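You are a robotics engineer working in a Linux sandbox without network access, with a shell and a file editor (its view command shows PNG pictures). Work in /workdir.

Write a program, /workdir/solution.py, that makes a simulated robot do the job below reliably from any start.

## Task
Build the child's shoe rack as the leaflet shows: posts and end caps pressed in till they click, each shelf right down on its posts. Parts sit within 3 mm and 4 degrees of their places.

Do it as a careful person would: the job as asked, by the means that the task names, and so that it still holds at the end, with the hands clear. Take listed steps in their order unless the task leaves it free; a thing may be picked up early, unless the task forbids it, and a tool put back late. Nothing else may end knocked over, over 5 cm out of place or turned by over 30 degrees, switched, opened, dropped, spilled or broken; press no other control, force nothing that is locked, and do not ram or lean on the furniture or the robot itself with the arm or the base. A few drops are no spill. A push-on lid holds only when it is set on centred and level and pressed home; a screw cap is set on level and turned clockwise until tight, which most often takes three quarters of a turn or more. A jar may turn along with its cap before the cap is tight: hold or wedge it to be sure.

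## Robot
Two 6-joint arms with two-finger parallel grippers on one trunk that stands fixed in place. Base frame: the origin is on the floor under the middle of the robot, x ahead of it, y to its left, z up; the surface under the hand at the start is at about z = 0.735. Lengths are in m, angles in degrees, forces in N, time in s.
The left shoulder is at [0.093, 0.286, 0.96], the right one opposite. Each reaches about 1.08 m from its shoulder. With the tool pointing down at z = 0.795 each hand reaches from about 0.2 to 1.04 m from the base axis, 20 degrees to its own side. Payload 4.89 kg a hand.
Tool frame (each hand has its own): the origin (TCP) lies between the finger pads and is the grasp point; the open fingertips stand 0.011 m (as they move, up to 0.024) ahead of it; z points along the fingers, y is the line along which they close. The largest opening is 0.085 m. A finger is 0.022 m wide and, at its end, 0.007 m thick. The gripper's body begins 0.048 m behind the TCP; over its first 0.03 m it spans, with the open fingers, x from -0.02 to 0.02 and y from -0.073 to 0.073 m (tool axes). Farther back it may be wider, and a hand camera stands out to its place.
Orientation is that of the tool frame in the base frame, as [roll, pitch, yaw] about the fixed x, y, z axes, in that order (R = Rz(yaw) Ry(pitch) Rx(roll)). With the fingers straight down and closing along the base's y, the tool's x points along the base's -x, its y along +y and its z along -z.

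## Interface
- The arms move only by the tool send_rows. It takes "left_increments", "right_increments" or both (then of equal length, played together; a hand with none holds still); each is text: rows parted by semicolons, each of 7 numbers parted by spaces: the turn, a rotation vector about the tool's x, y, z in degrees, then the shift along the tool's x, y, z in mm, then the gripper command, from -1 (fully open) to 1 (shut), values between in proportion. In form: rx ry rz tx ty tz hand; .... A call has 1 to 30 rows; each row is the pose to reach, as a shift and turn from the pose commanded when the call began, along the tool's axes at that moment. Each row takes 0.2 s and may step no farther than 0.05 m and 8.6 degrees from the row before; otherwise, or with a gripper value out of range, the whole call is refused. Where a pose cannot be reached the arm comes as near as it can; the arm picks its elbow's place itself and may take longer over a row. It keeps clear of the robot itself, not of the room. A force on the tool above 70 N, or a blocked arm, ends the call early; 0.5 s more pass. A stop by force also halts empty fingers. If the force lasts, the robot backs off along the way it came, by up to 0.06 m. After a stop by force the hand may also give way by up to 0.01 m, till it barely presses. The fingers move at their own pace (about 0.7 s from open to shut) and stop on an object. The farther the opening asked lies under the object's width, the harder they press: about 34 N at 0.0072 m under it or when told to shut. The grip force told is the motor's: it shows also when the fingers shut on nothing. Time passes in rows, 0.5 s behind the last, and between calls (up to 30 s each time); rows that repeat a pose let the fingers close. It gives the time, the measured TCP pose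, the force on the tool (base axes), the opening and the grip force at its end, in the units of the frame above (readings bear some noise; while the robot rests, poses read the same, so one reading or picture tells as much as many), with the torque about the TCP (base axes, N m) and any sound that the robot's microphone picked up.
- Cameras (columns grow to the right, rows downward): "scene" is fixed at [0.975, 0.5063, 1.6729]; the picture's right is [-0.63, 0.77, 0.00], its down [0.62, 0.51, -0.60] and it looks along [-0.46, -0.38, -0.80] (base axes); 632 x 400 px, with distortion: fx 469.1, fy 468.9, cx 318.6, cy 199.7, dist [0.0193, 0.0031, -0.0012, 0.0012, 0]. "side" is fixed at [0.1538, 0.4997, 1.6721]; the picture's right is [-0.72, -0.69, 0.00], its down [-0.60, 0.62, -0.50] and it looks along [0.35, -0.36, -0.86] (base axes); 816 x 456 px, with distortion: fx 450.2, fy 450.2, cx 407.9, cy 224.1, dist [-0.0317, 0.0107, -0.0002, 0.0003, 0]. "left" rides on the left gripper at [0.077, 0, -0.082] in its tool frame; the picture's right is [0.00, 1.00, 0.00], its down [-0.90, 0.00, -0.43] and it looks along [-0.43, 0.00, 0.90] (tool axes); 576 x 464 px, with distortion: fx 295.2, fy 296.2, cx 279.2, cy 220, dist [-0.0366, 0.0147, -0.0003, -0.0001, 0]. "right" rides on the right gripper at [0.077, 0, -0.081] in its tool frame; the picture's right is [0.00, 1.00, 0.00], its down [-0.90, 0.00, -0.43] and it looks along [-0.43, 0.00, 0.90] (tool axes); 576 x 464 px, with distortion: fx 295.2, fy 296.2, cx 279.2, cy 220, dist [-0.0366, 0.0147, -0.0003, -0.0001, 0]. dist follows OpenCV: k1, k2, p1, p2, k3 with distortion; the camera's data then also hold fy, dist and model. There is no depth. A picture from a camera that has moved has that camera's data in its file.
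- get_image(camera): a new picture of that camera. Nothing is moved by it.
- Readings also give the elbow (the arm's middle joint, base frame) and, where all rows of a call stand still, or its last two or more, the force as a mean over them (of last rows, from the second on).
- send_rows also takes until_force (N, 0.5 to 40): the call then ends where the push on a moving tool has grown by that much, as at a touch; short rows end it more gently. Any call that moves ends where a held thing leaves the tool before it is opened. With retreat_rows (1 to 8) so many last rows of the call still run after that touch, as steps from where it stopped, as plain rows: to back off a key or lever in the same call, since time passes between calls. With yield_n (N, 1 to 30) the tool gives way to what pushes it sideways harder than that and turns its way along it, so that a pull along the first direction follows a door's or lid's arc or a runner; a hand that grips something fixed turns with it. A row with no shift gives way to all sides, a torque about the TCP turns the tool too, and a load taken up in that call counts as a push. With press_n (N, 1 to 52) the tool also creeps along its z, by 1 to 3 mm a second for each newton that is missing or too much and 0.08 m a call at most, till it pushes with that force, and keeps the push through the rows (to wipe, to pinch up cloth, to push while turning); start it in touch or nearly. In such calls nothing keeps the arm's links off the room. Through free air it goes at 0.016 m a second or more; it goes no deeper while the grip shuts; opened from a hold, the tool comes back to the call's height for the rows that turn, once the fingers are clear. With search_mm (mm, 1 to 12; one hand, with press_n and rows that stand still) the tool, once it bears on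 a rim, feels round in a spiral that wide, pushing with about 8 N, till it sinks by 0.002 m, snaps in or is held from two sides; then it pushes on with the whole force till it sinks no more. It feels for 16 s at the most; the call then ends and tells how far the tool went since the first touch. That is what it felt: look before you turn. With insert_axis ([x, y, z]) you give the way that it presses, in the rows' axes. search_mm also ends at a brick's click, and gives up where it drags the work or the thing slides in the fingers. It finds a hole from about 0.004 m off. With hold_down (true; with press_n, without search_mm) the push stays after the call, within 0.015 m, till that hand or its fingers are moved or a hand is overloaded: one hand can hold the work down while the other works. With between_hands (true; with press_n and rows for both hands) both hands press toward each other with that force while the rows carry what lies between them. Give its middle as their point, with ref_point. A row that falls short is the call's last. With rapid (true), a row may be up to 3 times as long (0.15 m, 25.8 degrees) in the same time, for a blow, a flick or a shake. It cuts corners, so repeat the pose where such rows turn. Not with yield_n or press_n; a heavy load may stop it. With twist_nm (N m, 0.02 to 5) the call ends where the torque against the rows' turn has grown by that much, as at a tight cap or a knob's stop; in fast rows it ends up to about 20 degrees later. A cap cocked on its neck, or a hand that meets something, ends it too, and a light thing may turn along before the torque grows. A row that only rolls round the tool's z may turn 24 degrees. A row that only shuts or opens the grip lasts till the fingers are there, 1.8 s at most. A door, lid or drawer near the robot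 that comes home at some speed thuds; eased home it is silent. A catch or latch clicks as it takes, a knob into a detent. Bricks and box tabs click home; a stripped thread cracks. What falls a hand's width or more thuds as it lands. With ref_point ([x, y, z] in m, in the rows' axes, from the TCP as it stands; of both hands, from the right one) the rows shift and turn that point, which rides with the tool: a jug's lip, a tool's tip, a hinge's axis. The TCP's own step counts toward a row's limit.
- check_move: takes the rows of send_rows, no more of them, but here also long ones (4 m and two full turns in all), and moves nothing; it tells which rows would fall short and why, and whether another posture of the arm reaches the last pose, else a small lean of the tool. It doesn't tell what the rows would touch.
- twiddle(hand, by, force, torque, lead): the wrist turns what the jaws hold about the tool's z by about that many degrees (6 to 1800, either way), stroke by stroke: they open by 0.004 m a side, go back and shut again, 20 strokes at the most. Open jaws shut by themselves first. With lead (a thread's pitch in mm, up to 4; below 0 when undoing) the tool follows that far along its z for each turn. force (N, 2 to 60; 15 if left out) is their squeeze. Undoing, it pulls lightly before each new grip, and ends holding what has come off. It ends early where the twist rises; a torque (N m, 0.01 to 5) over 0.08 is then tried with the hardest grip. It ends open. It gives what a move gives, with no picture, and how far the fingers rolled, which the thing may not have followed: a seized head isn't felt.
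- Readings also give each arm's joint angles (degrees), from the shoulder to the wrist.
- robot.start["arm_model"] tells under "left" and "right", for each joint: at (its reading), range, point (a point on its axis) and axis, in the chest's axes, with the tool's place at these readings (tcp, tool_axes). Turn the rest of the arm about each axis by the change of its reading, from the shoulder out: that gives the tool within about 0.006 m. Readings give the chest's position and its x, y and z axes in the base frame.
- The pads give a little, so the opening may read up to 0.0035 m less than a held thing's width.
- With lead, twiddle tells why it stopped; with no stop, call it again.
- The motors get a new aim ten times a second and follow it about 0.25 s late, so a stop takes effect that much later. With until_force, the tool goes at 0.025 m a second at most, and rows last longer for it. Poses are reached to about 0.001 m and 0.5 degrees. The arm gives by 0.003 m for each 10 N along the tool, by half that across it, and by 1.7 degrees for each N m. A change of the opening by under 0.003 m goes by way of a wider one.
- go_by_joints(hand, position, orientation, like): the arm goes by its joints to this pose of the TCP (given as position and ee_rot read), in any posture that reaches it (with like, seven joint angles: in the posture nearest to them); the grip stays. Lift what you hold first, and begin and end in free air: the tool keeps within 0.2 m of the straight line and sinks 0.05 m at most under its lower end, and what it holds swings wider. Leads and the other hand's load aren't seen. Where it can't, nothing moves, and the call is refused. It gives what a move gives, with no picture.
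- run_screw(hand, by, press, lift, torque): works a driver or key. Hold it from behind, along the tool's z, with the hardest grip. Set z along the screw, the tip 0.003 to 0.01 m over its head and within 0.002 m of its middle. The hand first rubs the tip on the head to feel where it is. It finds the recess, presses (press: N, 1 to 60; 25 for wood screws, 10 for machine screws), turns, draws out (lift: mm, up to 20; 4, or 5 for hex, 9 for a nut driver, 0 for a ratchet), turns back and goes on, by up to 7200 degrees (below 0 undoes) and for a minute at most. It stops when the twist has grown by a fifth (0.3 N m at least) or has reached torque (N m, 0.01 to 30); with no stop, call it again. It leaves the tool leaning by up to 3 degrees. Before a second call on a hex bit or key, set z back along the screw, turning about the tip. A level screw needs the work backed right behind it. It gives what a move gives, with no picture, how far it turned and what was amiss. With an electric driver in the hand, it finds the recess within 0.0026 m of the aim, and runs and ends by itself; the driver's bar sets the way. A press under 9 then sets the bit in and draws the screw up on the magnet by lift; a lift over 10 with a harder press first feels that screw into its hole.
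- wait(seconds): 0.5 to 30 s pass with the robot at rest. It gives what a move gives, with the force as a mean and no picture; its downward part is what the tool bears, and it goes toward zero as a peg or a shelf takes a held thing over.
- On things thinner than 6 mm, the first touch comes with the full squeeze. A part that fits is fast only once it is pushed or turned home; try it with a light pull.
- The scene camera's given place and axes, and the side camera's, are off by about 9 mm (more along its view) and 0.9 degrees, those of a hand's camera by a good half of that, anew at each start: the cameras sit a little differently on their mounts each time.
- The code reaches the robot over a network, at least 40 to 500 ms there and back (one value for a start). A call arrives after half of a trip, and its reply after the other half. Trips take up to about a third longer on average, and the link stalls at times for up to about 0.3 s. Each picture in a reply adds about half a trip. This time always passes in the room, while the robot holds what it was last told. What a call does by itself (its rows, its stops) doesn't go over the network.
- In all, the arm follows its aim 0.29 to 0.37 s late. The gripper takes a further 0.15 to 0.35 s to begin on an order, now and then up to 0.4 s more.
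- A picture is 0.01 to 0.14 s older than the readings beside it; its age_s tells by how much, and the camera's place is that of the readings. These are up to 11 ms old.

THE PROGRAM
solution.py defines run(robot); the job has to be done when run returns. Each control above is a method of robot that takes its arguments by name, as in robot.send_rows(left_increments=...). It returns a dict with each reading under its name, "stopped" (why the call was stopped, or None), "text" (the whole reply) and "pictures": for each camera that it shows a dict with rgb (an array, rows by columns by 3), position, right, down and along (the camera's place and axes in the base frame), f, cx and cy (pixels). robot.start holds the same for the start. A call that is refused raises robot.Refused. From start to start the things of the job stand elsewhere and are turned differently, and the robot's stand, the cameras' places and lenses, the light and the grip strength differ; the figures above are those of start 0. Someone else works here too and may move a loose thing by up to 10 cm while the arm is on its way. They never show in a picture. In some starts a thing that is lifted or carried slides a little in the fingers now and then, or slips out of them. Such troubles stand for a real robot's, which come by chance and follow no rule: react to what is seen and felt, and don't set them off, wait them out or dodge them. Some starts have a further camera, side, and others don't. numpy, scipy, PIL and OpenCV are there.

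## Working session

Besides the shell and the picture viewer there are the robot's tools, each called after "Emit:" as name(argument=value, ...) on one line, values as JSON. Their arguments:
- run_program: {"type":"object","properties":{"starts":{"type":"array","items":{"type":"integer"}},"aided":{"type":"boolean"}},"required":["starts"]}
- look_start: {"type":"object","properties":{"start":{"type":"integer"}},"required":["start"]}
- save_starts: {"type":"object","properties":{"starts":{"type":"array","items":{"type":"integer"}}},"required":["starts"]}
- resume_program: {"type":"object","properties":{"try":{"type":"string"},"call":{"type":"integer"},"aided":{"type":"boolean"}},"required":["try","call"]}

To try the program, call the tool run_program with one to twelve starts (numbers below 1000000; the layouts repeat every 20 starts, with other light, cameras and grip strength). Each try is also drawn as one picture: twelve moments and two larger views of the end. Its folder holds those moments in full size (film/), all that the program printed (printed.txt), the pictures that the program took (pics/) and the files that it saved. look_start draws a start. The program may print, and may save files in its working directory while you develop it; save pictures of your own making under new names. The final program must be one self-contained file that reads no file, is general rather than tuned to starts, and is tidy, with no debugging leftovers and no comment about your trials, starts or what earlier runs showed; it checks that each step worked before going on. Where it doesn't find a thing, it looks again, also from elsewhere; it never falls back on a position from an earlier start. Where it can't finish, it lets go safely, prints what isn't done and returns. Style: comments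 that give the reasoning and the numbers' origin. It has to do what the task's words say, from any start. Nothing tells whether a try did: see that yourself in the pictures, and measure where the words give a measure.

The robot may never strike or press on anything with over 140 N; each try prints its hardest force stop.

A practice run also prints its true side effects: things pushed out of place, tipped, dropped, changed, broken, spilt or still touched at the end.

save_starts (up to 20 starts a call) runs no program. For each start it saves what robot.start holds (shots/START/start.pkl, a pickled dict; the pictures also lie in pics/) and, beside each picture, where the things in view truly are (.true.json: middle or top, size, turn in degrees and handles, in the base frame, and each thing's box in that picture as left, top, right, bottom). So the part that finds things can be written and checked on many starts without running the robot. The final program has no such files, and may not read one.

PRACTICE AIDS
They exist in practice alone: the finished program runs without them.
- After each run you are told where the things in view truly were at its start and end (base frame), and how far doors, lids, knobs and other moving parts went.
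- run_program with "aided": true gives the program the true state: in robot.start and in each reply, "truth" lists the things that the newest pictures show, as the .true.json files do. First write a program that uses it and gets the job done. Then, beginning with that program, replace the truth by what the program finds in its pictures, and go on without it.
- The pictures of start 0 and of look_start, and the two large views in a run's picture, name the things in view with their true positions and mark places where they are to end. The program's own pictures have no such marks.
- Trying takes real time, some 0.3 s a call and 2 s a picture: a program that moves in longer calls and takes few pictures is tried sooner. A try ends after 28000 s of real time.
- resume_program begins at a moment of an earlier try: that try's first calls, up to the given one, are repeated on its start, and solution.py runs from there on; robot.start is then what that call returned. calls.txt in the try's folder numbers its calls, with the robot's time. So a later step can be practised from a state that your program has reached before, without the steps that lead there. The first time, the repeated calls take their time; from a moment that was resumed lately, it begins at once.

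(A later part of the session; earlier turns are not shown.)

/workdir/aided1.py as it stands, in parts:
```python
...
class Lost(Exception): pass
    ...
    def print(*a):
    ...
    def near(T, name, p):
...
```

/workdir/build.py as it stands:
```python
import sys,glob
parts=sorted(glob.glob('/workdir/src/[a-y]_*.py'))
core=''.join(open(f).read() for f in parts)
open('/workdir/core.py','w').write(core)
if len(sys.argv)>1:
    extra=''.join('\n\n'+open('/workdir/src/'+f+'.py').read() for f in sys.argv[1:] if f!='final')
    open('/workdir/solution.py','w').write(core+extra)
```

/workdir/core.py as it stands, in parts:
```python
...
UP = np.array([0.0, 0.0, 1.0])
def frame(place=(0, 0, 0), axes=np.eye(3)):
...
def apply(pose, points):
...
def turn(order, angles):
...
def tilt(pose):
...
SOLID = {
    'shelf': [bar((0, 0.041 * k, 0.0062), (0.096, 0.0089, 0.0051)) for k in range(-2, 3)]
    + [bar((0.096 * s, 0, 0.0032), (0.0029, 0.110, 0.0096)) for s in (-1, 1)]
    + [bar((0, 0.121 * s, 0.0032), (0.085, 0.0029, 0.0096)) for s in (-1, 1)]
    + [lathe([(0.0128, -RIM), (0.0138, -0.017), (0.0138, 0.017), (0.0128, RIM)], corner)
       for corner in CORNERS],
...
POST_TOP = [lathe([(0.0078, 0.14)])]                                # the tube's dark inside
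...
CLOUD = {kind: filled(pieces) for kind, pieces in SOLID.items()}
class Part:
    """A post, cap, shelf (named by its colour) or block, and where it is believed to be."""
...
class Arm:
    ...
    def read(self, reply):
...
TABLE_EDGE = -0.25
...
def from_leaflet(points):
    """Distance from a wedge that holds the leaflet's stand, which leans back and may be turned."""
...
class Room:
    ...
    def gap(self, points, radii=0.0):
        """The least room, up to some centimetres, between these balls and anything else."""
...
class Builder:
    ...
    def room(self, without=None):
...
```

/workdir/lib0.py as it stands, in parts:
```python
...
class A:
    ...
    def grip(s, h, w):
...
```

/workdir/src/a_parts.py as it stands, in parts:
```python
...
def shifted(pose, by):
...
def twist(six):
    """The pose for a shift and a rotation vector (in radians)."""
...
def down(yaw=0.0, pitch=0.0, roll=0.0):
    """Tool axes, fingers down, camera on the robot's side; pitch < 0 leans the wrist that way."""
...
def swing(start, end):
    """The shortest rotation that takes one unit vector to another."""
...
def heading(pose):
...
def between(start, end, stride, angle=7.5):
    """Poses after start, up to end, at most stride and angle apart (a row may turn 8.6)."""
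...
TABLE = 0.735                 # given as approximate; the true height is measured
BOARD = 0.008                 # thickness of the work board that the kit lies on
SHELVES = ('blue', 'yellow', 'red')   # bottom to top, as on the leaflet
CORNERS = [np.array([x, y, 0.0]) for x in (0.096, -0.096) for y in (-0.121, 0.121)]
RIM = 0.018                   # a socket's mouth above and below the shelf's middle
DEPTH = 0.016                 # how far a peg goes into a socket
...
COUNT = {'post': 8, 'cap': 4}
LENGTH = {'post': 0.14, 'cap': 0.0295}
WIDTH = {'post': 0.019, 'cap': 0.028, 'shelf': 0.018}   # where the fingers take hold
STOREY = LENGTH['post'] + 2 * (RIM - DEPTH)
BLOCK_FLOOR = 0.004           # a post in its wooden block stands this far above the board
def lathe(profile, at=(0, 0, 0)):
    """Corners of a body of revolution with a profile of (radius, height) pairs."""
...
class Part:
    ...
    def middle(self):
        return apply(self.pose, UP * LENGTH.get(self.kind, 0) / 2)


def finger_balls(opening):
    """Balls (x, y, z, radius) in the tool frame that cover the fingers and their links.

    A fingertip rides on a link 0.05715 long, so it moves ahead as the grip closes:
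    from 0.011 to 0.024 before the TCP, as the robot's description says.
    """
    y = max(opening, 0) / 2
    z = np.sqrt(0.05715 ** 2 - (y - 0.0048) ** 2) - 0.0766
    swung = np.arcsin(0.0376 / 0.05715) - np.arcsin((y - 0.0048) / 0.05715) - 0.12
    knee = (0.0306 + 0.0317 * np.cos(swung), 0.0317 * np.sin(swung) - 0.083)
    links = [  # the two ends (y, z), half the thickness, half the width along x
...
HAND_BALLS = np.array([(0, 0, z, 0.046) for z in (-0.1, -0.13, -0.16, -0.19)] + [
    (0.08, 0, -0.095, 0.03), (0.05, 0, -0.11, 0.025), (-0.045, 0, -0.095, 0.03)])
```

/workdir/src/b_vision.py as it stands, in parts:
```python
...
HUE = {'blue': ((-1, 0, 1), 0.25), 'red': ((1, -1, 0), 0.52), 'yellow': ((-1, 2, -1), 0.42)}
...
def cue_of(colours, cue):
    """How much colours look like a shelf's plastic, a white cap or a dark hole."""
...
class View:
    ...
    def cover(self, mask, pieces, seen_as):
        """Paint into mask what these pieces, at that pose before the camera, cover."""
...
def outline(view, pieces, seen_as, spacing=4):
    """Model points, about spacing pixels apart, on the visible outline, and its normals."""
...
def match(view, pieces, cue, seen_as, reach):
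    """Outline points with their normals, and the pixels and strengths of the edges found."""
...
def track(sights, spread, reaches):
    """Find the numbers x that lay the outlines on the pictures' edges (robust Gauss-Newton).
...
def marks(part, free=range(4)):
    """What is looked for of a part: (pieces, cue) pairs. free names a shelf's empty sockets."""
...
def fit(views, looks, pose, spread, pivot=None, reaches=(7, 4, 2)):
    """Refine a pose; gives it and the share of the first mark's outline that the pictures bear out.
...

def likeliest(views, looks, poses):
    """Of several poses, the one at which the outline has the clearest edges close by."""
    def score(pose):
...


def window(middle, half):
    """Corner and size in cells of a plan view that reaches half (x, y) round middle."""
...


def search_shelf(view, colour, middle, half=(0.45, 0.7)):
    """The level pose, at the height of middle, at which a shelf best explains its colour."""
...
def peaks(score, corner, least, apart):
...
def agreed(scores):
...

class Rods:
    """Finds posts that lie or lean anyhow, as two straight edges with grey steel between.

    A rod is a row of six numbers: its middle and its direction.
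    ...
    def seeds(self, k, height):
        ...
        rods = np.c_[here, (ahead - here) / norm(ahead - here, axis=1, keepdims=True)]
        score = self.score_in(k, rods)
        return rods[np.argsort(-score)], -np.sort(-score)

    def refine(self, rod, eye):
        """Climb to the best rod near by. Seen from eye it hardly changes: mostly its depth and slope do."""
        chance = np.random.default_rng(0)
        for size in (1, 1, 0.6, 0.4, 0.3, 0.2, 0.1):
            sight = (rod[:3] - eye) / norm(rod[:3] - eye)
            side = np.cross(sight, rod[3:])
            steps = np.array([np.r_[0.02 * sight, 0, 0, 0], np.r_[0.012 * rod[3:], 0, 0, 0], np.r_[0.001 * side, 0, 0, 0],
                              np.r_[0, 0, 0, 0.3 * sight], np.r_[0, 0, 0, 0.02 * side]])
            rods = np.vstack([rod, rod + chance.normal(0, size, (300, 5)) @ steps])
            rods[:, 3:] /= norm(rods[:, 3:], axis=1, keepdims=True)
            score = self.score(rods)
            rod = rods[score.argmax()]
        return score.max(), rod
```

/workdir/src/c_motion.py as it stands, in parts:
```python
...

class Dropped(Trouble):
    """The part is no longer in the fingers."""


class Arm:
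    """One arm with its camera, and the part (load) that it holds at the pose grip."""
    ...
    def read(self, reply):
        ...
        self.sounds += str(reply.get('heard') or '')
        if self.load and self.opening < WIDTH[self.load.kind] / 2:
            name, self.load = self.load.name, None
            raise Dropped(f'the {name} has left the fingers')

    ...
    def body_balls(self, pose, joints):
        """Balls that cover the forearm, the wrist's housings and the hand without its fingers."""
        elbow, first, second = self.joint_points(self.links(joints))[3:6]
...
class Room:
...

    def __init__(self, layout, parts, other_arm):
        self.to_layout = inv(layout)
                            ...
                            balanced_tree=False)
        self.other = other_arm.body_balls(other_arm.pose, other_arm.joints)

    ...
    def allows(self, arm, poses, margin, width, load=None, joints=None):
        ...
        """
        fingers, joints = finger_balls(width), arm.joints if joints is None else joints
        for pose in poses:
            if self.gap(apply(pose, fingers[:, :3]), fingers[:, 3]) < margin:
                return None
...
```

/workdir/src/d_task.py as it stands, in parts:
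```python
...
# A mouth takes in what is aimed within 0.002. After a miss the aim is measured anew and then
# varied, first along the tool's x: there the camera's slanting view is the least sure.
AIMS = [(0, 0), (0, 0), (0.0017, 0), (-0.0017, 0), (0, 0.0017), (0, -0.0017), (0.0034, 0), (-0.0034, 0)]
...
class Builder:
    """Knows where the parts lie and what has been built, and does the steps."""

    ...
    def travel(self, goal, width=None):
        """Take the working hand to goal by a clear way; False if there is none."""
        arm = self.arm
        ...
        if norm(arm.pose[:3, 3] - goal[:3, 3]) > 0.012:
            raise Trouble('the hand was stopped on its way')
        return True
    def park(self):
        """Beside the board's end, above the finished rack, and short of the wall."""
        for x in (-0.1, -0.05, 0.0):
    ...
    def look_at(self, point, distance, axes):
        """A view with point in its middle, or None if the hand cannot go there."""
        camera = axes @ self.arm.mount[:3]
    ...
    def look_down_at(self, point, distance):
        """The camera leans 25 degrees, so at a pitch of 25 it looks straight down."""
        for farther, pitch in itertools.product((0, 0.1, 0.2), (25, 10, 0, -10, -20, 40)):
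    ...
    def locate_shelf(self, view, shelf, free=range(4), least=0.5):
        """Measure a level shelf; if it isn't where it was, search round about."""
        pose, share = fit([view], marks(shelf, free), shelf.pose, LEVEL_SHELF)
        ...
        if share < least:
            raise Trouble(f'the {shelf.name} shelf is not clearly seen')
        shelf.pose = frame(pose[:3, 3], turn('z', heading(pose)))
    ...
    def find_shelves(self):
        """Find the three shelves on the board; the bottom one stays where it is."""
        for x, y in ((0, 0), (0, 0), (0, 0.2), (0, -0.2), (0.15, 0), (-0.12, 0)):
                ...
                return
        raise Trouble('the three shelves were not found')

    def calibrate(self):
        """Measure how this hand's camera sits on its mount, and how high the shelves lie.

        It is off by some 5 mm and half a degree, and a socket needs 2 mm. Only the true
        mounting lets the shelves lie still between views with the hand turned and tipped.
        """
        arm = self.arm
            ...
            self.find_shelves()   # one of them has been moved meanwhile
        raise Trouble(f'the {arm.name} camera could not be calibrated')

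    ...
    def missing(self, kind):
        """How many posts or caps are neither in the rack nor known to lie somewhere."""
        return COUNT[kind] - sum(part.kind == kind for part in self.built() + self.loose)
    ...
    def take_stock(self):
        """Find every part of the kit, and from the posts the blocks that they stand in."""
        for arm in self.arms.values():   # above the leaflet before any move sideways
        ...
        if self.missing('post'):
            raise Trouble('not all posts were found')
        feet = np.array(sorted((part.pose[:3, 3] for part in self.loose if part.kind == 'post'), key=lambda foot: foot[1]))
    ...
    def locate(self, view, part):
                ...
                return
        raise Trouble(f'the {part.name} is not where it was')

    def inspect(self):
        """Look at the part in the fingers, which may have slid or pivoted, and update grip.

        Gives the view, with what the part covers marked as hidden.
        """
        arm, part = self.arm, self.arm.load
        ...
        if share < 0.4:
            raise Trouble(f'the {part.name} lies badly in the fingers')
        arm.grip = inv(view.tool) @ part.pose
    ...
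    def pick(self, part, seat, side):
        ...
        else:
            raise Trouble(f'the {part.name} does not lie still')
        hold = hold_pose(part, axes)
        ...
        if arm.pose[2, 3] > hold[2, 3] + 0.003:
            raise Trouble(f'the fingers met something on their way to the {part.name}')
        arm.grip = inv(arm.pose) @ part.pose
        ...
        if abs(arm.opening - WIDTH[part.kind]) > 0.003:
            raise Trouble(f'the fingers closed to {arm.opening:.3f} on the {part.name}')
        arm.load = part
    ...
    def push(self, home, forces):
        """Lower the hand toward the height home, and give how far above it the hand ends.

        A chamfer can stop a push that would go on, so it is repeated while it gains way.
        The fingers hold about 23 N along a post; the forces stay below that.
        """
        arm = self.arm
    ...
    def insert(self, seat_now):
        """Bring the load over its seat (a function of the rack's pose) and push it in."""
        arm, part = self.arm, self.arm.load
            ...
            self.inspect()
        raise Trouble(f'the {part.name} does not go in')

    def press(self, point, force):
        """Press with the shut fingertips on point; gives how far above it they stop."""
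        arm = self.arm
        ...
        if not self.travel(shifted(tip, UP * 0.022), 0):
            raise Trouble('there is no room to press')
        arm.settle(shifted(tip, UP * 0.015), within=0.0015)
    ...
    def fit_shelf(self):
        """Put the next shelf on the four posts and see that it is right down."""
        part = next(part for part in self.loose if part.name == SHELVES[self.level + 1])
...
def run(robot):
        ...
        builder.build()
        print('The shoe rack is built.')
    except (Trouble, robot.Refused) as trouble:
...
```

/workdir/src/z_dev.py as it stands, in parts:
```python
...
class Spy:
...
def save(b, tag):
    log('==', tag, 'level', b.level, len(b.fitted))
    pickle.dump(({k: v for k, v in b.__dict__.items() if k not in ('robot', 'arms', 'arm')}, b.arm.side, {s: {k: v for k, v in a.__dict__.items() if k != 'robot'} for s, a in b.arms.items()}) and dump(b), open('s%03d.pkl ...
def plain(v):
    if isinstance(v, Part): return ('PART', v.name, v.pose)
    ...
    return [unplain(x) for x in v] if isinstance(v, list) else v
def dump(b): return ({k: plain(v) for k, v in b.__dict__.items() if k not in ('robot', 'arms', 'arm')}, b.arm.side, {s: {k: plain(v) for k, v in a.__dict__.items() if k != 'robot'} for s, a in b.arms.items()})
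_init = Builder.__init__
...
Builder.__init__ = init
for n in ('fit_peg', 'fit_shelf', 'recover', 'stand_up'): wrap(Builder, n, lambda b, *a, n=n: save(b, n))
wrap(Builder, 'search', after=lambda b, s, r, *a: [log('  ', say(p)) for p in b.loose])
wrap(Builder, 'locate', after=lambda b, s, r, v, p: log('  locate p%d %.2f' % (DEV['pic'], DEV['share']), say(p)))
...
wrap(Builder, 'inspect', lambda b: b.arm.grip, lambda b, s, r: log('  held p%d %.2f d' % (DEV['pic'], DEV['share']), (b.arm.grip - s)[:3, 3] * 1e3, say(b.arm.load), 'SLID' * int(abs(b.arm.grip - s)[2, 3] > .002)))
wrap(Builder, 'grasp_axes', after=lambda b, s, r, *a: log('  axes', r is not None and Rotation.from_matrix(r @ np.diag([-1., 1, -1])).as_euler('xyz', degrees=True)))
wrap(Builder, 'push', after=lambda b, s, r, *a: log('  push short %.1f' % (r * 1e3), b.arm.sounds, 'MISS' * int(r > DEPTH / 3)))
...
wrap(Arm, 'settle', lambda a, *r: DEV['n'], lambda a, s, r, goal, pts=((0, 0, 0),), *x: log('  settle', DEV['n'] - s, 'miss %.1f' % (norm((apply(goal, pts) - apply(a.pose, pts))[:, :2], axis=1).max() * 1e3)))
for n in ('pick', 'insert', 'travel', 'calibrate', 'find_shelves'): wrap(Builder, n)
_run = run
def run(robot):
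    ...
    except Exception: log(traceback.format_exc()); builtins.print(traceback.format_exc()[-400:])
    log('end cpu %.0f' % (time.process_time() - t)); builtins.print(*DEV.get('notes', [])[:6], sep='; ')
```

View /workdir/tmp/a.png

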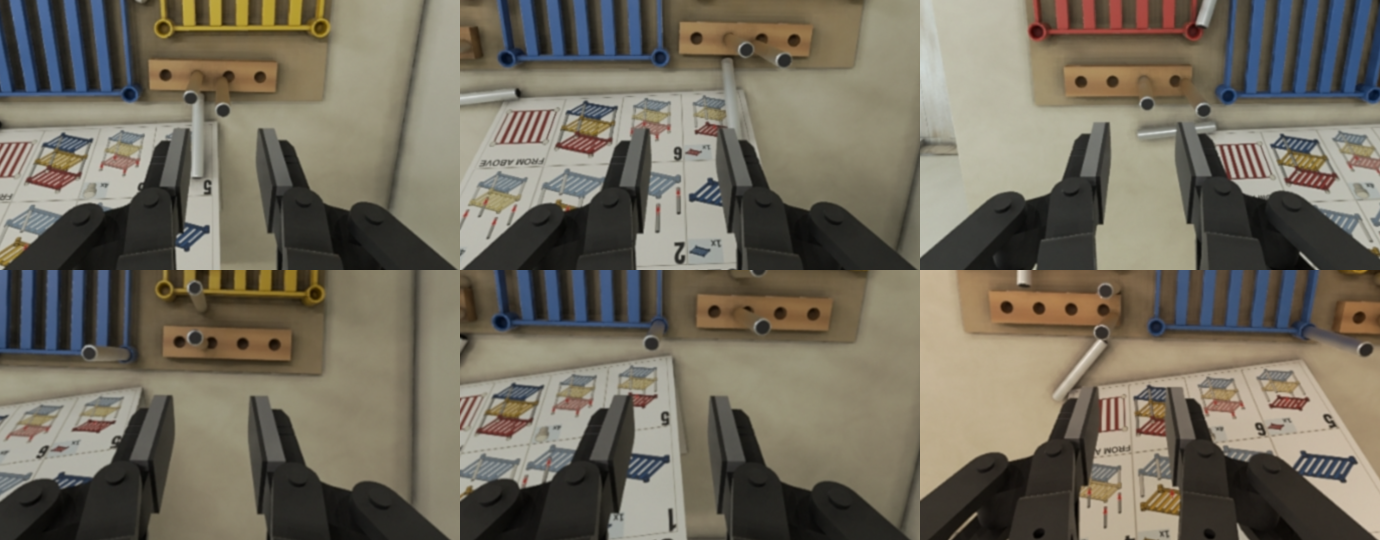

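```bash
cd /workdir && python3 - <<'E'
f='/workdir/src/b_vision.py'; s=open(f).read()
s=s.replace('''

class Rods:''','''

def find_spots(views, kind, middle, span):
    """(score, place) of spots, from the height of middle up by span, that several views agree on."""
    corner, size = window(middle, (0.45, 0.64))
    plans = [np.nan_to_num(spot_scores(view, kind, corner, size)).clip(0, 0.6) for view in views]
    return [spot for rise in np.arange(0, span, 0.004) for spot in peaks(
        agreed([raised(plan, view, corner, rise) for plan, view in zip(plans, views)]), corner + UP * rise, 0.17, 0.02)]


def clearest(views, looks, pose, count=4):
    """The views that bear out the most of an outline."""
    def hits(view):
        pieces, cue = looks[0]
        strength = match(view, pieces, cue, view.eye @ pose, 2)[3]
        return np.sqrt(np.maximum(strength, 0)).sum() / (len(strength) + 10)
    return sorted(views, key=hits, reverse=True)[:count]


# A cap rests on its foot, on its head, or on the rims of both, which is 74 degrees from upright.
CAP_RESTS = [np.eye(3), turn('y', 180)] + [turn('yz', [74, yaw]) for yaw in range(0, 360, 20)]


def fit_cap(views, middle):
    """The pose of a cap that lies anyhow about this place, and the share of its outline that is seen."""
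    looks, fits = [(SOLID['cap'], 'white')], []
    poses = [frame(middle - axes[:, 2] * 0.018 + UP * rise, axes) for axes in CAP_RESTS for rise in (-0.006, 0)]
    for group in (poses[:2], poses[2:4], poses[4:]):
        pose = likeliest(views, looks, group, 3)
        play = 15 if len(group) > 2 else 0.01
        fits.append(fit(views, looks, pose, (0.003, 0.003, 0.003, play / 5, play / 5, play), frame(middle), (4, 3, 2)))
    return max(fits, key=lambda found: outline_score(views, looks, found[0], 1) + found[1] / 2)


class Rods:''')
a=s.index("def likeliest"); b=s.index("def window")
s=s[:a]+'''def outline_score(views, looks, pose, reach=1.5):
    """How clear the edges are within reach of the outline."""
    strengths = [match(view, pieces, cue, view.eye @ pose, reach)[3] for pieces, cue in looks for view in views]
    return np.mean([np.sqrt(np.maximum(s, 0)).sum() / (len(s) + 10) for s in strengths])


def likeliest(views, looks, poses, reach=1.5):
    return max(poses, key=lambda pose: outline_score(views, looks, pose, reach))


'''+s[b:]
a=s.index("    def hits(view):"); b=s.index("# A cap rests")
s=s[:a]+'''    return sorted(views, key=lambda view: -outline_score([view], looks, pose, 2))[:count]


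'''+s[b:]
open(f,'w').write(s)
E
python3 build.py; cat > tmp/t10.py <<'E'
from t9 import *
ims=[]
for k in (2,3,5,6,8):
    b,V,T=survey(k); V=[V[i] for i in (0,1,2,3,6,7,8,9)]; t=time.time(); R=Rods(V,b.layout[2,3])
    print(k,'up',[t['tilt'] for t in T if 'steel' in t['name'] and t['tilt']<30],'caps',[t['tilt'] for t in T if 'cap' in t['name']])
    for kind,h,span in (('post',.128,.06),('cap',.018,.045)):
        S=sorted(find_spots(V,kind,apply(b.layout,(0,0,h)),span),key=lambda s:-s[0]); F=[]
        for sc,p in S:
            l=apply(inv(b.layout),p)
            if l[0]>TABLE_EDGE and from_leaflet(l)>0 and all(norm((p-q)*(1,1,.3))>.016 for _,q in F): F.append((sc,p))
        P=[t for t in T if {'post':'steel'}.get(kind,kind) in t['name']]
        for sc,p in F[:6]:
            if kind=='post':
                looks=[(POST_TOP,'dark')]; pose=frame(p-UP*.14); W=clearest(V,looks,pose); pose,sh=fit(W,looks,pose,(.003,.003,.003,.01,.01,.01),reaches=(3,2))
                top=apply(pose,UP*.14); ax=np.array([turn('yz',[a,y])[:,2] for a in range(0,31,3) for y in range(0,360,15)]); rs=Rods.score(R,np.c_[top-ax*.07,ax]+[0,0,.0,0,0,0]); ex=' up %.2f best %.2f at %d'%(rs[0],rs.max(),rs.argmax()//24*3)
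            else:
                W=clearest(V,[(SOLID['cap'],'white')],frame(p-UP*.02)); pose,sh=fit_cap(W,p); ex=''
            m=Part(kind,pose).middle; tt=min(P,key=lambda t:norm(m-t['centre'])); print('   %s %.2f sh %.2f'%(kind,sc,sh),((m-tt['centre'])*1e3).round(),'tilt %d/%d'%(tilt(pose),tt['tilt']),ex)
    print('t %.1f'%(time.time()-t))
E
python3 tmp/t10.py
```

```text
2 up [0, 0, 0, 0] caps [0, 74, 74, 0]
   post 0.60 sh 0.92 [ 0. -0.  2.] tilt 0/0  up 0.03 best 0.15 at 21
   post 0.60 sh 0.85 [ 1. -0. -1.] tilt 0/0  up 0.01 best 0.10 at 30
   post 0.60 sh 0.59 [ 1. -0.  1.] tilt 0/0  up 0.15 best 0.19 at 9
   post 0.57 sh 0.72 [ 1. -0.  2.] tilt 0/0  up 0.20 best 0.23 at 6
   post 0.36 sh 0.38 [  30. -122.    9.] tilt 0/91  up -0.62 best -0.03 at 30
   post 0.35 sh 0.37 [   8. -122.   10.] tilt 0/91  up -0.60 best -0.01 at 30
   cap 0.60 sh 0.48 [156. 128.  34.] tilt 73/74 
   cap 0.57 sh 0.33 [156. 149.   8.] tilt 73/74 
   cap 0.49 sh 0.85 [1. 0. 1.] tilt 73/74 
   cap 0.46 sh 0.79 [-0. -1. 14.] tilt 179/0 
   cap 0.45 sh 0.69 [-0. -1. 13.] tilt 179/0 
   cap 0.45 sh 0.49 [160. 112.  35.] tilt 72/74 
t 3.9
3 up [0, 1, 17, 0, 0] caps [0, 0, 0, 0]
   post 0.57 sh 0.68 [ 2. -0.  1.] tilt 0/0  up 0.14 best 0.14 at 0
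   post 0.53 sh 0.81 [-0.  1. -1.] tilt 0/0  up 0.14 best 0.14 at 3
   post 0.45 sh 0.95 [-1. -0. -0.] tilt 0/0  up 0.06 best 0.11 at 15
   post 0.45 sh 0.93 [-0.  2. -1.] tilt 0/1  up 0.06 best 0.20 at 18
   post 0.45 sh 0.67 [  7. -14.   6.] tilt 0/1  up 0.12 best 0.31 at 12
   post 0.34 sh 0.39 [43. 41. 57.] tilt 0/107  up 0.06 best 0.16 at 21
   cap 0.55 sh 0.34 [ 212. -179.   15.] tilt 75/0 
   cap 0.43 sh 0.83 [-1. -1.  1.] tilt 0/0 
   cap 0.42 sh 0.91 [-1. -2.  3.] tilt 0/0 
   cap 0.42 sh 0.92 [ 0. -1.  2.] tilt 0/0 
   cap 0.41 sh 0.86 [ 1. -0.  2.] tilt 0/0 
   cap 0.38 sh 0.41 [-46.   8.  -1.] tilt 74/0 
t 3.8
5 up [0, 0, 0, 0] caps [74, 0, 90, 90]
   post 0.60 sh 0.96 [ 1. -1.  0.] tilt 0/0  up 0.02 best 0.14 at 21
   post 0.60 sh 0.99 [ 0. -0. -2.] tilt 0/0  up 0.05 best 0.13 at 30
   post 0.45 sh 0.89 [ 0.  0. -2.] tilt 0/0  up 0.02 best 0.11 at 30
   post 0.45 sh 0.97 [ 0. -1. -0.] tilt 0/0  up 0.05 best 0.14 at 18
   post 0.42 sh 0.52 [-7. 13. 15.] tilt 0/0  up 0.01 best 0.10 at 30
   post 0.42 sh 0.41 [ 10.  16. -19.] tilt 0/0  up 0.04 best 0.09 at 21
   cap 0.55 sh 0.49 [116. -75.  28.] tilt 75/90 
   cap 0.45 sh 0.46 [29. 27. 27.] tilt 75/74 
   cap 0.42 sh 0.70 [-2. -1.  3.] tilt 76/90 
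   cap 0.42 sh 0.82 [-0. -1.  0.] tilt 0/0 
   cap 0.41 sh 0.99 [-0. -1. -1.] tilt 73/74 
   cap 0.39 sh 0.83 [-0. -1.  1.] tilt 76/90 
t 3.8
6 up [0, 0, 0, 0, 0] caps [74, 74, 74, 180]
   post 0.60 sh 0.80 [ 1. -1.  1.] tilt 0/0  up 0.12 best 0.12 at 0
   post 0.60 sh 0.91 [ 1. -1.  1.] tilt 0/0  up 0.07 best 0.12 at 12
   post 0.45 sh 0.81 [ 1. -1.  1.] tilt 0/0  up 0.08 best 0.09 at 3
   post 0.45 sh 0.72 [ 1. -1.  1.] tilt 0/0  up 0.04 best 0.04 at 3
   post 0.39 sh 0.91 [ 1. -0.  1.] tilt 0/0  up 0.20 best 0.20 at 0
   post 0.35 sh 0.42 [ -27. -170.   42.] tilt 0/91  up 0.06 best 0.08 at 30
   cap 0.60 sh 0.26 [ 112. -299.   15.] tilt 74/180 
   cap 0.60 sh 0.30 [  95. -296.    8.] tilt 74/180 
   cap 0.60 sh 0.40 [  78. -296.    1.] tilt 73/180 
   cap 0.59 sh 0.42 [115.  92.  29.] tilt 74/74 
   cap 0.54 sh 0.20 [ 106. -287.   28.] tilt 74/180 
   cap 0.53 sh 0.81 [ 1. -3.  2.] tilt 72/74 
t 3.7
8 up [0, 0, 0, 0] caps [137, 0, 180, 83]
   post 0.60 sh 0.89 [-0. -1. -1.] tilt 0/0  up 0.02 best 0.12 at 12
   post 0.56 sh 0.64 [ 1. -0. -1.] tilt 0/0  up 0.08 best 0.08 at 0
   post 0.52 sh 0.94 [0. 1. 0.] tilt 0/0  up 0.03 best 0.07 at 24
   post 0.45 sh 0.94 [-0. -0. -1.] tilt 0/0  up 0.07 best 0.14 at 6
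   post 0.36 sh 0.51 [ 17. -41.  11.] tilt 0/91  up -0.53 best 0.12 at 30
   post 0.33 sh 0.42 [ 18. -75.  12.] tilt 0/91  up -0.50 best 0.10 at 30
   cap 0.60 sh 0.53 [149. 209.  18.] tilt 75/137 
   cap 0.57 sh 0.32 [146. 184.  23.] tilt 74/137 
   cap 0.46 sh 0.43 [143.  97.  13.] tilt 74/137 
   cap 0.45 sh 0.43 [147. 165.  29.] tilt 73/137 
   cap 0.45 sh 0.31 [154. 197.  -8.] tilt 74/137 
   cap 0.44 sh 0.32 [142. 143.  22.] tilt 74/137 
t 3.7
```

```bash
cd /workdir && python3 - <<'E'
f='/workdir/src/b_vision.py'; s=open(f).read()
a=s.index("def fit_cap"); b=s.index("class Rods:")
s=s[:a]+'''def fit_cap(views, middle, gap):
    """The pose of a cap that lies anyhow about this place, and the share of its outline that is seen.

    From above, one on its head looks like an upright one that lies lower. gap tells how far points
    are from all else: the cap has to rest on something.
    """
    looks, fits = [(SOLID['cap'], 'white')], []
    for rests in (CAP_RESTS[:1], CAP_RESTS[1:2], CAP_RESTS[2:]):
        pose = likeliest(views, looks, [frame(middle - axes[:, 2] * 0.018 + UP * rise, axes)
                                        for axes in rests for rise in (-0.006, 0)], 3)
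        pose, share = fit(views, looks, pose, (0.003, 0.003, 0.003, 4, 4, 15), frame(middle), (4, 3, 2))
        afloat = max(abs(gap(apply(pose, CLOUD['cap']))) - 0.003, 0)
        fits.append((outline_score(views, looks, pose, 1) + share / 2 - 20 * afloat, pose, share))
    return max(fits, key=lambda found: found[0])[1:]


'''+s[b:]
open(f,'w').write(s)
f='/workdir/tmp/t10.py'; s=open(f).read()
s=s.replace("(('post',.128,.06),('cap',.018,.045))","(('cap',.018,.045),)").replace("F[:6]","F[:25]").replace("fit_cap(W,p); ex=''","fit_cap(W,p,RM.gap); ex=''\n                if sh<.55: continue").replace("    print(k,'up'","    b.loose=[p for p in b.loose if p.kind=='shelf']; RM=b.room()\n    print(k,'up'")
open(f,'w').write(s)
E
python3 build.py; python3 tmp/t10.py
```

```text
2 up [0, 0, 0, 0] caps [0, 74, 74, 0]
   cap 0.49 sh 0.85 [ 1. -0.  1.] tilt 73/74 
   cap 0.46 sh 0.88 [ 0. -1.  4.] tilt 3/0 
   cap 0.45 sh 0.73 [-0. -1.  4.] tilt 3/0 
   cap 0.44 sh 0.79 [ 2. -0.  2.] tilt 74/74 
   cap 0.42 sh 0.68 [ 3. -3. 12.] tilt 71/74 
t 5.9
3 up [0, 1, 17, 0, 0] caps [0, 0, 0, 0]
   cap 0.43 sh 0.87 [-1. -1.  1.] tilt 1/0 
   cap 0.42 sh 0.90 [-1. -1.  3.] tilt 1/0 
   cap 0.42 sh 0.90 [ 0. -1.  2.] tilt 2/0 
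   cap 0.41 sh 0.87 [ 1. -0.  2.] tilt 1/0 
t 3.9
5 up [0, 0, 0, 0] caps [74, 0, 90, 90]
   cap 0.42 sh 0.68 [-2. -1.  3.] tilt 77/90 
   cap 0.42 sh 0.85 [-0. -2.  1.] tilt 3/0 
   cap 0.41 sh 0.99 [-0. -1. -1.] tilt 73/74 
   cap 0.39 sh 0.83 [-0. -1.  1.] tilt 77/90 
t 5.1
6 up [0, 0, 0, 0, 0] caps [74, 74, 74, 180]
   cap 0.53 sh 0.84 [ 1. -2.  2.] tilt 71/74 
   cap 0.44 sh 0.68 [ 1. -2.  7.] tilt 178/180 
   cap 0.44 sh 0.95 [ 1. -3.  3.] tilt 74/74 
t 5.1
8 up [0, 0, 0, 0] caps [137, 0, 180, 83]
   cap 0.43 sh 0.71 [-1. -1. -0.] tilt 0/0 
   cap 0.40 sh 0.62 [-5.  1. -3.] tilt 169/137 
   cap 0.40 sh 0.76 [-1. -2.  2.] tilt 177/180 
   cap 0.39 sh 0.90 [-1. -1. -0.] tilt 79/83 
t 5.0
```

```bash
cd /workdir && python3 - <<'E'
f='/workdir/src/b_vision.py'; s=open(f).read()
s=s.replace('''# A cap rests on its foot, on its head, or on the rims of both, which is 74 degrees from upright.
CAP_RESTS = [np.eye(3), turn('y', 180)] + [turn('yz', [74, yaw]) for yaw in range(0, 360, 20)]''','''# A cap rests on its foot, on its crown, on the side of its head, or on the rims of head and foot.
CAP_RESTS = [np.eye(3), turn('y', 180)] + [turn('yz', [lean, yaw]) for lean in (74, 90) for yaw in range(0, 360, 30)]''')
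a=s.index("    def refine(self, rod, eye):")
s=s[:a]+'''    def refine(self, rod, eye):
        """Climb to the best rod near by. Seen from eye it hardly changes: mostly its depth and slope do."""
        chance = np.random.default_rng(0)
        for size in (1, 1, 0.6, 0.4, 0.3, 0.2, 0.1):
            sight = (rod[:3] - eye) / norm(rod[:3] - eye)
            side = np.cross(sight, rod[3:])
            steps = np.array([np.r_[0.02 * sight, 0, 0, 0], np.r_[0.012 * rod[3:], 0, 0, 0], np.r_[0.001 * side, 0, 0, 0],
                              np.r_[0, 0, 0, 0.3 * sight], np.r_[0, 0, 0, 0.02 * side]])
            rods = np.vstack([rod, rod + chance.normal(0, size, (300, 5)) @ steps])
            rods[:, 3:] /= norm(rods[:, 3:], axis=1, keepdims=True)
            rod = rods[self.score(rods).argmax()]
        return rod

    def find(self, height, possible):
        """The best few rods of each view; possible tells for places whether a post may lie there."""
        found = []
        for k, view in enumerate(self.views):
            rods = self.seeds(k, height)
            rods = rods[possible(rods[:, :3])]
            for _ in range(4):
                if len(rods):
                    found.append(self.refine(rods[0], view.place))
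                    rods = rods[norm(rods[:, :3] - rods[0, :3], axis=1) > 0.04]
        return found


def search_fallen_shelf(views, colour, near):
    """The pose, level or not, at which a shelf best explains its colour in several views.

    Many poses are tried at random, and the better ones varied less and less, on ever sharper masks.
    """
    grid = np.array(list(itertools.product(np.arange(-0.126, 0.13, 0.015), np.arange(-15, 16) * 0.01025, [0.006])))
    plastic = cKDTree(CLOUD['shelf']).query(grid)[0] < 0.003
    weights = np.where(plastic, 1 / plastic.sum(), -1 / (~plastic).sum())
    masks = [np.float32(cue_of(view.rgb, colour) > HUE[colour][1]) * (1 - view.hidden) for view in views]
    chance, found = np.random.default_rng(0), []
    for yaw in range(0, 180, 30):
        poses = np.array([frame(near, turn('z', yaw))] * 12)
        for size in np.geomspace(1, 0.015, 16):
            changes = chance.normal(0, size, (40 * len(poses), 6)) * (0.08, 0.08, 0.08, 0.4, 0.4, 0.2)
            poses = np.repeat(poses, 40, 0)
            changes[::40] = 0
            poses[:, :3, :3] = Rotation.from_rotvec(changes[:, 3:]).as_matrix() @ poses[:, :3, :3]
            poses[:, :3, 3] += changes[:, :3]
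            score = 0
            for view, mask in zip(views, masks):
                seen = view.eye @ poses
                pixels = view.pixels(grid @ seen[:, :3, :3].transpose(0, 2, 1) + seen[:, None, :3, 3])
                blurred = cv2.GaussianBlur(mask, (0, 0), 1 + 14 * size)
                score = score + cv2.remap(blurred, np.float32(pixels), None, cv2.INTER_LINEAR) @ weights
            poses = poses[np.argsort(-score)[:12]]
        found.append((score.max(), poses[0]))
    best = max(found, key=lambda one: one[0])[1]
    return best if best[2, 2] > 0 else best @ frame((0, 0, 0.012), turn('x', 180))
'''
s=s.replace('''        score = self.score_in(k, rods)
        return rods[np.argsort(-score)], -np.sort(-score)''','''        score = self.score_in(k, rods)
        return rods[np.argsort(-score)[:np.sum(score > 0.2)]]''')
open(f,'w').write(s)

f='/workdir/src/a_parts.py'; s=open(f).read()
s=s.replace('''        return apply(self.pose, UP * LENGTH.get(self.kind, 0) / 2)
''','''        return apply(self.pose, UP * LENGTH.get(self.kind, 0) / 2)

    @property
    def fallen(self):
        return tilt(self.pose) > (2 if self.kind == 'shelf' else 12)


def peg_pose(kind, middle, axis):
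    """A peg is round, so its y may be taken level. Nearly on end, it stands on that end."""
    lean, bearing = np.degrees([np.arccos(np.clip(axis[2], -1, 1)), np.arctan2(axis[1], axis[0])])
    axes = turn('yz', [lean, bearing] if 12 < lean < 168 else [180 * (lean > 90), 0])
    return frame(middle - axes[:, 2] * LENGTH[kind] / 2, axes)
''')
open(f,'w').write(s)

f='/workdir/src/c_motion.py'; s=open(f).read()
s=s.replace('''        fingers, joints = finger_balls(width), arm.joints if joints is None else joints
        for pose in poses:
            if self.gap(apply(pose, fingers[:, :3]), fingers[:, 3]) < margin:''','''        hand, joints = np.vstack([finger_balls(width), HAND_BALLS]), arm.joints if joints is None else joints
        for pose in poses:
            if self.gap(apply(pose, hand[:, :3]), hand[:, 3]) < margin:''')
s=s.replace('''        """Balls that cover the forearm, the wrist's housings and the hand without its fingers."""''','''        """Balls that cover the forearm, the wrist's housings and the hand without its fingers."""''')
s=s.replace('''class Dropped(Trouble):
    """The part is no longer in the fingers."""


''','').replace("raise Dropped(","raise Trouble(")
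open(f,'w').write(s)
E
cat > src/d_grasps.py <<'E'


# ------------------------------------------------------------------ grasps

# The point of each part that the fingers take, and how far before the TCP it then lies.
# A post is held 0.015 under its top, so that the finger links pass over its neighbours;
# a cap by the very tips, which must not reach below its head; a shelf by its middle slat.
HOLD = {'post': (0.125, 0.0), 'cap': (0.0205, 0.02), 'shelf': (0.0062, 0.006)}
# A fallen peg leaves less room under it, and may be free to grasp only elsewhere along it.
FALLEN_HOLDS = {'post': list(itertools.product((0.12, 0.1, 0.075), (0.008, 0.018, 0.0225))),
                'cap': [(0.0205, 0.016), (0.0205, 0.02)]}
STEM_HOLD = (0.007, 0.021)    # for a cap that stands on its crown
APPROACH_WIDTH = {'post': 0.036, 'cap': 0.04, 'shelf': 0.029}


def grasp_of(height, ahead, axes):
    return frame(UP * height - axes[:, 2] * ahead, axes)


def grasps(part):
    """(pose of the part, pose of the hand in its frame), the handiest first.

    The pads always close square to a peg. The hand's slant to a fallen peg is how far it will
    lean when the peg stands again, so a small slant counts as much as a small lean now.
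    """
    def strain(pose, grasp):
        hand = pose @ grasp
        lean, slant = 180 - tilt(hand), 180 - tilt(grasp)
        yaw = abs(np.degrees(np.arctan2(hand[0, 1], hand[1, 1])))
        if lean > 61:
            return np.inf
        if part.kind == 'shelf' or not part.fallen:
            return 3 * lean + yaw + 30 * max(0, hand[0, 2] * -3)
        return (1.5 * slant + lean + 0.2 * yaw + 200 * abs(hand[2, 1])
                + 1000 * abs(norm(grasp[:3, 3] - UP * HOLD[part.kind][0])))

    poses = [part.pose]
    if part.kind == 'shelf':
        choices = [grasp_of(*HOLD['shelf'], down(yaw, pitch)) for yaw in (0, 180) for pitch in (0, 20, -20)[:1 + 2 * part.fallen]]
    else:
        holds, slants = [HOLD[part.kind]], (0, 15, 25, 35)
        if part.fallen:
            holds, slants = FALLEN_HOLDS[part.kind], (0, 20, 35, 45, 55, 70, 90, 110, 135, 155, 180)
            if part.kind == 'post':   # its two ends are alike
                poses.append(peg_pose('post', part.middle, -part.pose[:3, 2]))
                slants = slants[:7]
            elif tilt(part.pose) > 135:
                holds = [STEM_HOLD]
        choices = [grasp_of(*hold, turn('yz', [-slant, spin]) @ down(flip)) for slant in slants
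                   for spin in range(0, 360, 15) for flip in (0, 180)[:1 + (0 < slant < 180)] for hold in holds]
    ranked = sorted(((strain(*pair), pair) for pair in itertools.product(poses, choices)), key=lambda one: one[0])
    return [pair for cost, pair in ranked if cost < np.inf]


def way_out(part):
    """Straight up; but a shelf that leans on something is also drawn away from it."""
    return (UP + part.pose[:3, 2]) / norm(UP + part.pose[:3, 2]) if part.kind == 'shelf' else UP


def centred(grip, kind):
    """Where the pads put a part as they close: midway between them and parallel to them."""
    point = apply(grip, UP * HOLD[kind][0])
    if kind == 'shelf':
        axes = swing(grip[:3, 1], (0, np.sign(grip[1, 1]), 0)) @ grip[:3, :3]
    else:
        axes = swing(grip[:3, 2], grip[:3, 2] * (1, 0, 1) / norm(grip[::2, 2])) @ grip[:3, :3]
    return frame(point * (1, 0, 1) - axes[:, 2] * HOLD[kind][0], axes)


def carrying_poses(kind, pose, hand, seat):
    """Poses, the least turned first, in which a hand that holds a part at pose would have it at seat."""
    if kind == 'shelf':
        ends = [seat @ frame(axes=turn('z', 180 * (pose[:3, 0] @ seat[:3, 0] < 0)))]
    else:   # a peg may end turned any way about the vertical
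        ends = [frame(seat[:3, 3], turn('z', spin) @ swing(pose[:3, 2], seat[:3, 2]) @ pose[:3, :3])
                for spin in sorted(range(-150, 181, 30), key=abs)]
    return [end @ inv(pose) @ hand for end in ends]


def moved(before, after, kind):
    """How far the part's outermost points lie apart in two poses."""
    points = CORNERS if kind == 'shelf' else [UP * 0, UP * LENGTH[kind]]
    return norm(apply(before, points) - apply(after, points), axis=1).max()
E
git mv 2>/dev/null; mv src/d_task.py tmp/d_task_old.py
cat > src/e_task.py <<'E'


# ------------------------------------------------------------------ the job

LOOK_WIDTH = 0.03             # nearly shut fingers hide the least of a picture
STANDOFF = 0.05               # height over the grasp from which a part is looked at
# Places (x, y) over the left half of the table to look from, for a first and a second round.
# The fingertips hide what lies ahead of the camera, so some are beyond the posts.
LOOKOUTS = [((0.06, 0.08), (0.16, 0.3), (-0.14, 0.3), (-0.14, 0.06)),
            ((-0.2, 0.18), (-0.02, 0.4), (0.22, 0.38), (0.2, 0.1))]
# How a held part may have moved since the last look, along and about the tool's axes.
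# The pads centre it in y; it slides along z and pivots about y.
PLAY = {'post': (0.001, 0.001, 0.003, 0.3, 1.5, 0.001),
        'cap': (0.001, 0.001, 0.002, 0.1, 0.2, 0.001),
        'shelf': (0.002, 0.001, 0.004, 1, 1, 1)}
LEVEL_SHELF = (0.01, 0.01, 0.001, 0.05, 0.05, 3)
ANY_WAY = (0.004, 0.004, 0.004, 3, 3, 3)
# A mouth takes in what is aimed within 0.002. After a miss the aim is measured anew and then
# varied, first along the tool's x: there the camera's slanting view is the least sure.
AIMS = [(0, 0), (0, 0), (0.0017, 0), (-0.0017, 0), (0, 0.0017), (0, -0.0017), (0.0034, 0), (-0.0034, 0)]
PATIENCE = 7                  # troubles in a row, with no part fitted, before giving up


class Builder:
    """Knows where the parts lie and what has been built, and does the steps."""

    def __init__(self, robot):
        self.robot = robot
        self.arms = {1: Arm(robot, 'left'), -1: Arm(robot, 'right')}
        self.arm = self.arms[1]               # the one at work; the other waits aside
        # Until the kit has been seen, the table between the hands is the place to look at.
        self.layout = frame((*(self.arms[1].pose + self.arms[-1].pose)[:2, 3] / 2, TABLE))
        self.rack = None                      # pose of the bottom shelf
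        self.level = 0                        # index of the top shelf so far
        self.fitted = set()                   # (level, corner) of the pegs that are home
        self.loose, self.blocks = [], []
        self.first_views = []                 # of the table before anything could fall

    # ---- what stands where

    def shelf_at(self, level):
        return Part(SHELVES[level], shifted(self.rack, UP * STOREY * level))

    def peg_at(self, level, corner):
        foot = apply(self.shelf_at(level).pose, CORNERS[corner] + UP * (RIM - DEPTH))
        return Part('post' if level < 2 else 'cap', frame(foot))

    def empty_sockets(self):
        return [corner for corner in range(4) if (self.level, corner) not in self.fitted]

    def built(self):
        if self.rack is None:
            return []
        return [self.shelf_at(k) for k in range(self.level + 1)] + [self.peg_at(*key) for key in self.fitted]

    def spare(self, kind):
        return [part for part in self.loose if part.kind == kind]

    def missing(self, kind):
        """How many posts or caps are neither in the rack nor known to lie somewhere."""
        return COUNT[kind] - sum(part.kind == kind for part in self.built() + self.loose)

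    def room(self, without=None):
        parts = [part for part in self.built() + self.loose + self.blocks if part not in (without, self.arm.load)]
        return Room(self.layout, parts, self.arms[-self.arm.side])

    def side_of(self, point):
        return 1 if apply(inv(self.layout), point)[1] > 0 else -1

    def on_table(self, points):
        """Whether a part can be there; a margin leaves out the bright strip along the table's edge."""
        local = apply(inv(self.layout), points)
        return (local[..., 0] > TABLE_EDGE + 0.025) & (abs(local[..., 1]) < WALL) & (from_leaflet(local) > -0.05)

    # ---- getting about

    def travel(self, goal, width=None):
        """Take the working hand to goal by a clear way; False if there is none."""
        arm = self.arm
        corners = self.room().route(arm, goal, arm.opening if arm.load else max(width, arm.opening))
        if corners is None:
            return False
        if not arm.load:
            arm.width = width
        arm.move(*corners, stride=CARRY if arm.load else 0.04)
        if norm(arm.pose[:3, 3] - goal[:3, 3]) > 0.012:
            raise Trouble('the hand was stopped on its way')
        return True

    def park(self):
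        """Beside the board's end, above the finished rack, and short of the wall."""
        for x in (-0.1, -0.05, 0.0):
            if self.travel(frame(apply(self.layout, (x, 0.36 * self.arm.side, 0.45)), down()), LOOK_WIDTH):
                return

    def use(self, side):
        if side != self.arm.side:
            self.park()
            self.arm = self.arms[side]

    def look_at(self, point, distance, axes):
        """A view with point in its middle, or None if the hand cannot go there."""
        camera = axes @ self.arm.mount[:3]
        goal = frame(point - camera[:, 2] * distance - camera[:, 3], axes)
        return self.arm.look() if self.travel(goal, LOOK_WIDTH) else None

    def look_down_at(self, point, distance):
        """The camera leans 25 degrees, so at a pitch of 25 it looks straight down."""
        for farther, pitch in itertools.product((0, 0.1, 0.2), (25, 10, 0, -10, -20, 40)):
            view = self.look_at(point, distance + farther, down(0, pitch))
            if view:
                return view
        raise Trouble('there is no place to look from')

    # ---- finding things

    def locate_shelf(self, views, shelf, free=range(4), least=0.5):
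        """Measure a level shelf; if it isn't where it was, search round about."""
        pose, share = fit(views, marks(shelf, free), shelf.pose, LEVEL_SHELF)
        if share < 0.8:   # a fit one slat off still explains half of the outline
            guess = search_shelf(views[0], shelf.name, shelf.middle, (0.3, 0.3))
            other = fit(views, marks(shelf, free), guess, LEVEL_SHELF)
            if other[1] > share + 0.05:
                pose, share = other
        if share < least:
            raise Trouble(f'the {shelf.name} shelf is not clearly seen')
        shelf.pose = frame(pose[:3, 3], turn('z', (heading(pose) + 90) % 180 - 90))

    def locate_rack(self, views):
        top = self.shelf_at(self.level)
        self.locate_shelf(views, top, self.empty_sockets(), 0.4)
        self.rack = shifted(top.pose, -UP * STOREY * self.level)

    def find_shelves(self):
        """Find the three shelves on the board; the bottom one stays where it is."""
        for x, y in ((0, 0), (0, 0), (0, 0.2), (0, -0.2), (0.15, 0), (-0.12, 0)):
            view = self.look_down_at(apply(self.layout, (x, y, 0)), 0.58)
            middle = np.array([*view.place[:2], TABLE + BOARD + RIM])
            found = [fit([view], marks(Part(name, None)), search_shelf(view, name, middle),
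                         (0.01, 0.01, 0.01, 0.05, 0.05, 3), reaches=(7, 5, 3, 2)) for name in SHELVES]
            poses = [frame((*pose[:2, 3], middle[2]), turn('z', heading(pose))) for pose, _ in found]
            if found[0][1] > 0.5:
                self.rack = poses[0]
                if not self.blocks:
                    self.layout = shifted(self.rack, -UP * (RIM + BOARD))
            if min(share for _, share in found) > 0.5:
                self.loose = [Part(name, pose) for name, pose in zip(SHELVES[1:], poses[1:])]
                return
        raise Trouble('the three shelves were not found')

    def calibrate(self):
        """Measure how this hand's camera sits on its mount, and how high the shelves lie.

        It is off by some 5 mm and half a degree, and a socket needs 2 mm. Only the true
        mounting lets the shelves lie still between views with the hand turned and tipped.
        """
        arm = self.arm
        for _ in range(3):
            views = [self.look_at(apply(self.layout, (x, y * arm.side, 0.03)), 0.37, down(yaw, pitch))
                     for x, y, yaw, pitch in ((-0.03, 0.2, 0, 35), (0, 0.1, 60 * arm.side, 5), (0, 0, 0, -8),
                                              (0, 0, -60 * arm.side, 5), (0, 0, 0, 25))]
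            views = [view for view in views if view]
            shelves = [self.shelf_at(0)] + self.spare('shelf')
            pairs = list(itertools.product(views, range(len(shelves))))

            def shelf_pose(x, k):
                return shelves[k].pose @ twist([*x[7 + 3 * k:9 + 3 * k], x[6], 0, 0, x[9 + 3 * k]])

            sights = [(view, pieces, cue, lambda x, view=view, k=k: inv(view.told @ twist(x[:6])) @ shelf_pose(x, k))
                      for view, k in pairs for pieces, cue in marks(shelves[k])]
            spread = [0.005] * 3 + [0.01] * 3 + [0.01] + [0.01, 0.01, 0.03] * len(shelves)
            x, tally = track(sights, spread, (15, 11, 8, 5, 3, 2))
            hits, visible = tally[::2].T
            if len(views) >= 4 and np.all((hits > 0.5 * visible) | (visible < 150)):
                arm.camera_error = x[:6]
                for k, shelf in enumerate(shelves):
                    shelf.pose = shelf_pose(x, k)
                self.rack = shelves[0].pose
                self.layout[2, 3] = self.rack[2, 3] - RIM - BOARD
                return
            self.find_shelves()   # one of them has been moved meanwhile
        raise Trouble(f'the {arm.name} camera could not be calibrated')

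    def find_loose_shelf(self, views, shelf):
        """Most likely it lies flat on the board, under where it was last seen."""
        shelf.pose = frame((*shelf.middle[:2], self.rack[2, 3]), turn('z', heading(shelf.pose)))
        views = sorted(views, key=lambda view: -np.sum((cue_of(view.rgb, shelf.name) > HUE[shelf.name][1]) > view.hidden))[:5]
        pose, share = fit(views, marks(shelf), shelf.pose, (0.01, 0.01, 0.002, 1, 1, 3))
        if share < 0.7:
            guess = search_fallen_shelf(views, shelf.name, shelf.middle + UP * 0.06)
            pose, share = fit(views, marks(shelf), guess, ANY_WAY, reaches=(5, 3, 2))
        if share < 0.4:
            raise Trouble(f'the {shelf.name} shelf is not to be found')
        shelf.pose = pose

    def floors(self):
        """Heights over the table just under those at which a peg may rest: near the board, or on the rack."""
        return sorted({0, STOREY * self.level + BOARD})

    def spots(self, views, kind, height):
        """Places on the table, apart from known pegs, at which the views show this kind of top."""
        spots = [spot for floor in self.floors()
                 for spot in find_spots(views, kind, apply(self.layout, UP * (floor + height - 0.008)), 0.056)]
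        places = []
        for _, place in sorted(spots, key=lambda spot: -spot[0]):
            if self.on_table(place) and all(norm((place - other) * (1, 1, 0.3)) > 0.016 for other in places):
                places.append(place)
        return places[:30]

    def add_best(self, rated, least):
        """Take as many of these (rating, part) pairs as are missing; two parts can't be in one place."""
        for rating, part in sorted(rated, key=lambda pair: -pair[0]):
            core = apply(part.pose, np.linspace(UP * 0.008, UP * (LENGTH[part.kind] - 0.008), 12))
            pegs = [other for other in self.built() + self.loose if other.kind != 'shelf']
            if rating > least and self.missing(part.kind) and Room(self.layout, pegs).gap(core) > 0.002:
                self.loose.append(part)

    def find_standing_posts(self, views):
        looks, rated = [(POST_TOP, 'dark')], []
        for top in self.spots(views, 'post', LENGTH['post']):
            pose = frame(top - UP * LENGTH['post'])
            pose, share = fit(clearest(views, looks, pose), looks, pose, (0.003, 0.003, 0.003, 0.01, 0.01, 0.01), reaches=(3, 2))
            rated.append((share, Part('post', pose)))
        self.add_best(rated, 0.56)

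    def find_fallen_posts(self, views):
        """What looked like a post before any could fall (the edge of the board or leaflet) is none."""
        now, before = Rods(views, self.layout[2, 3]), Rods(self.first_views, self.layout[2, 3])
        rods = np.array([rod for floor in self.floors() for rod in now.find(self.layout[2, 3] + floor + 0.025, self.on_table)])
        if len(rods):
            ratings = now.score(rods) - np.maximum(before.score(rods) - 0.1, 0)
            self.add_best([(rating, Part('post', peg_pose('post', rod[:3], rod[3:] * np.copysign(1, rod[5]))))
                           for rating, rod in zip(ratings, rods)], 0.4)

    def cap_at(self, views, place, without=None):
        """(share seen, cap) for a white spot."""
        gap = self.room(without).gap
        pose, share = fit_cap(clearest(views, [(SOLID['cap'], 'white')], frame(place - UP * 0.02)), place, gap)
        pose = peg_pose('cap', Part('cap', pose).middle, pose[:3, 2])
        afloat = gap(apply(pose, CLOUD['cap']))
        return share, Part('cap', shifted(pose, -UP * afloat * (abs(afloat) < 0.007)))

    def search(self):
        """Look over the table with both hands and find every part anew; gives the views."""
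        views = []
        for lookouts in LOOKOUTS:
            for side in (self.arm.side, -self.arm.side):
                self.use(side)
                if not self.arm.camera_error.any():
                    self.calibrate()
                views += [self.look_down_at(apply(self.layout, (x, y * side, 0)), 0.52) for x, y in lookouts]
            self.loose = self.spare('shelf')
            self.locate_rack(sorted(views, key=lambda view: norm(view.place - self.rack[:3, 3]))[:3])
            for shelf in self.loose:
                self.find_loose_shelf(views, shelf)
            if self.missing('post'):
                self.find_standing_posts(views)
            if self.missing('post') and self.first_views:
                self.find_fallen_posts(views)
            self.add_best([self.cap_at(views, place) for place in self.spots(views, 'cap', 0.02)], 0.58)
            if not any(map(self.missing, COUNT)):
                break
        return views

    def take_stock(self):
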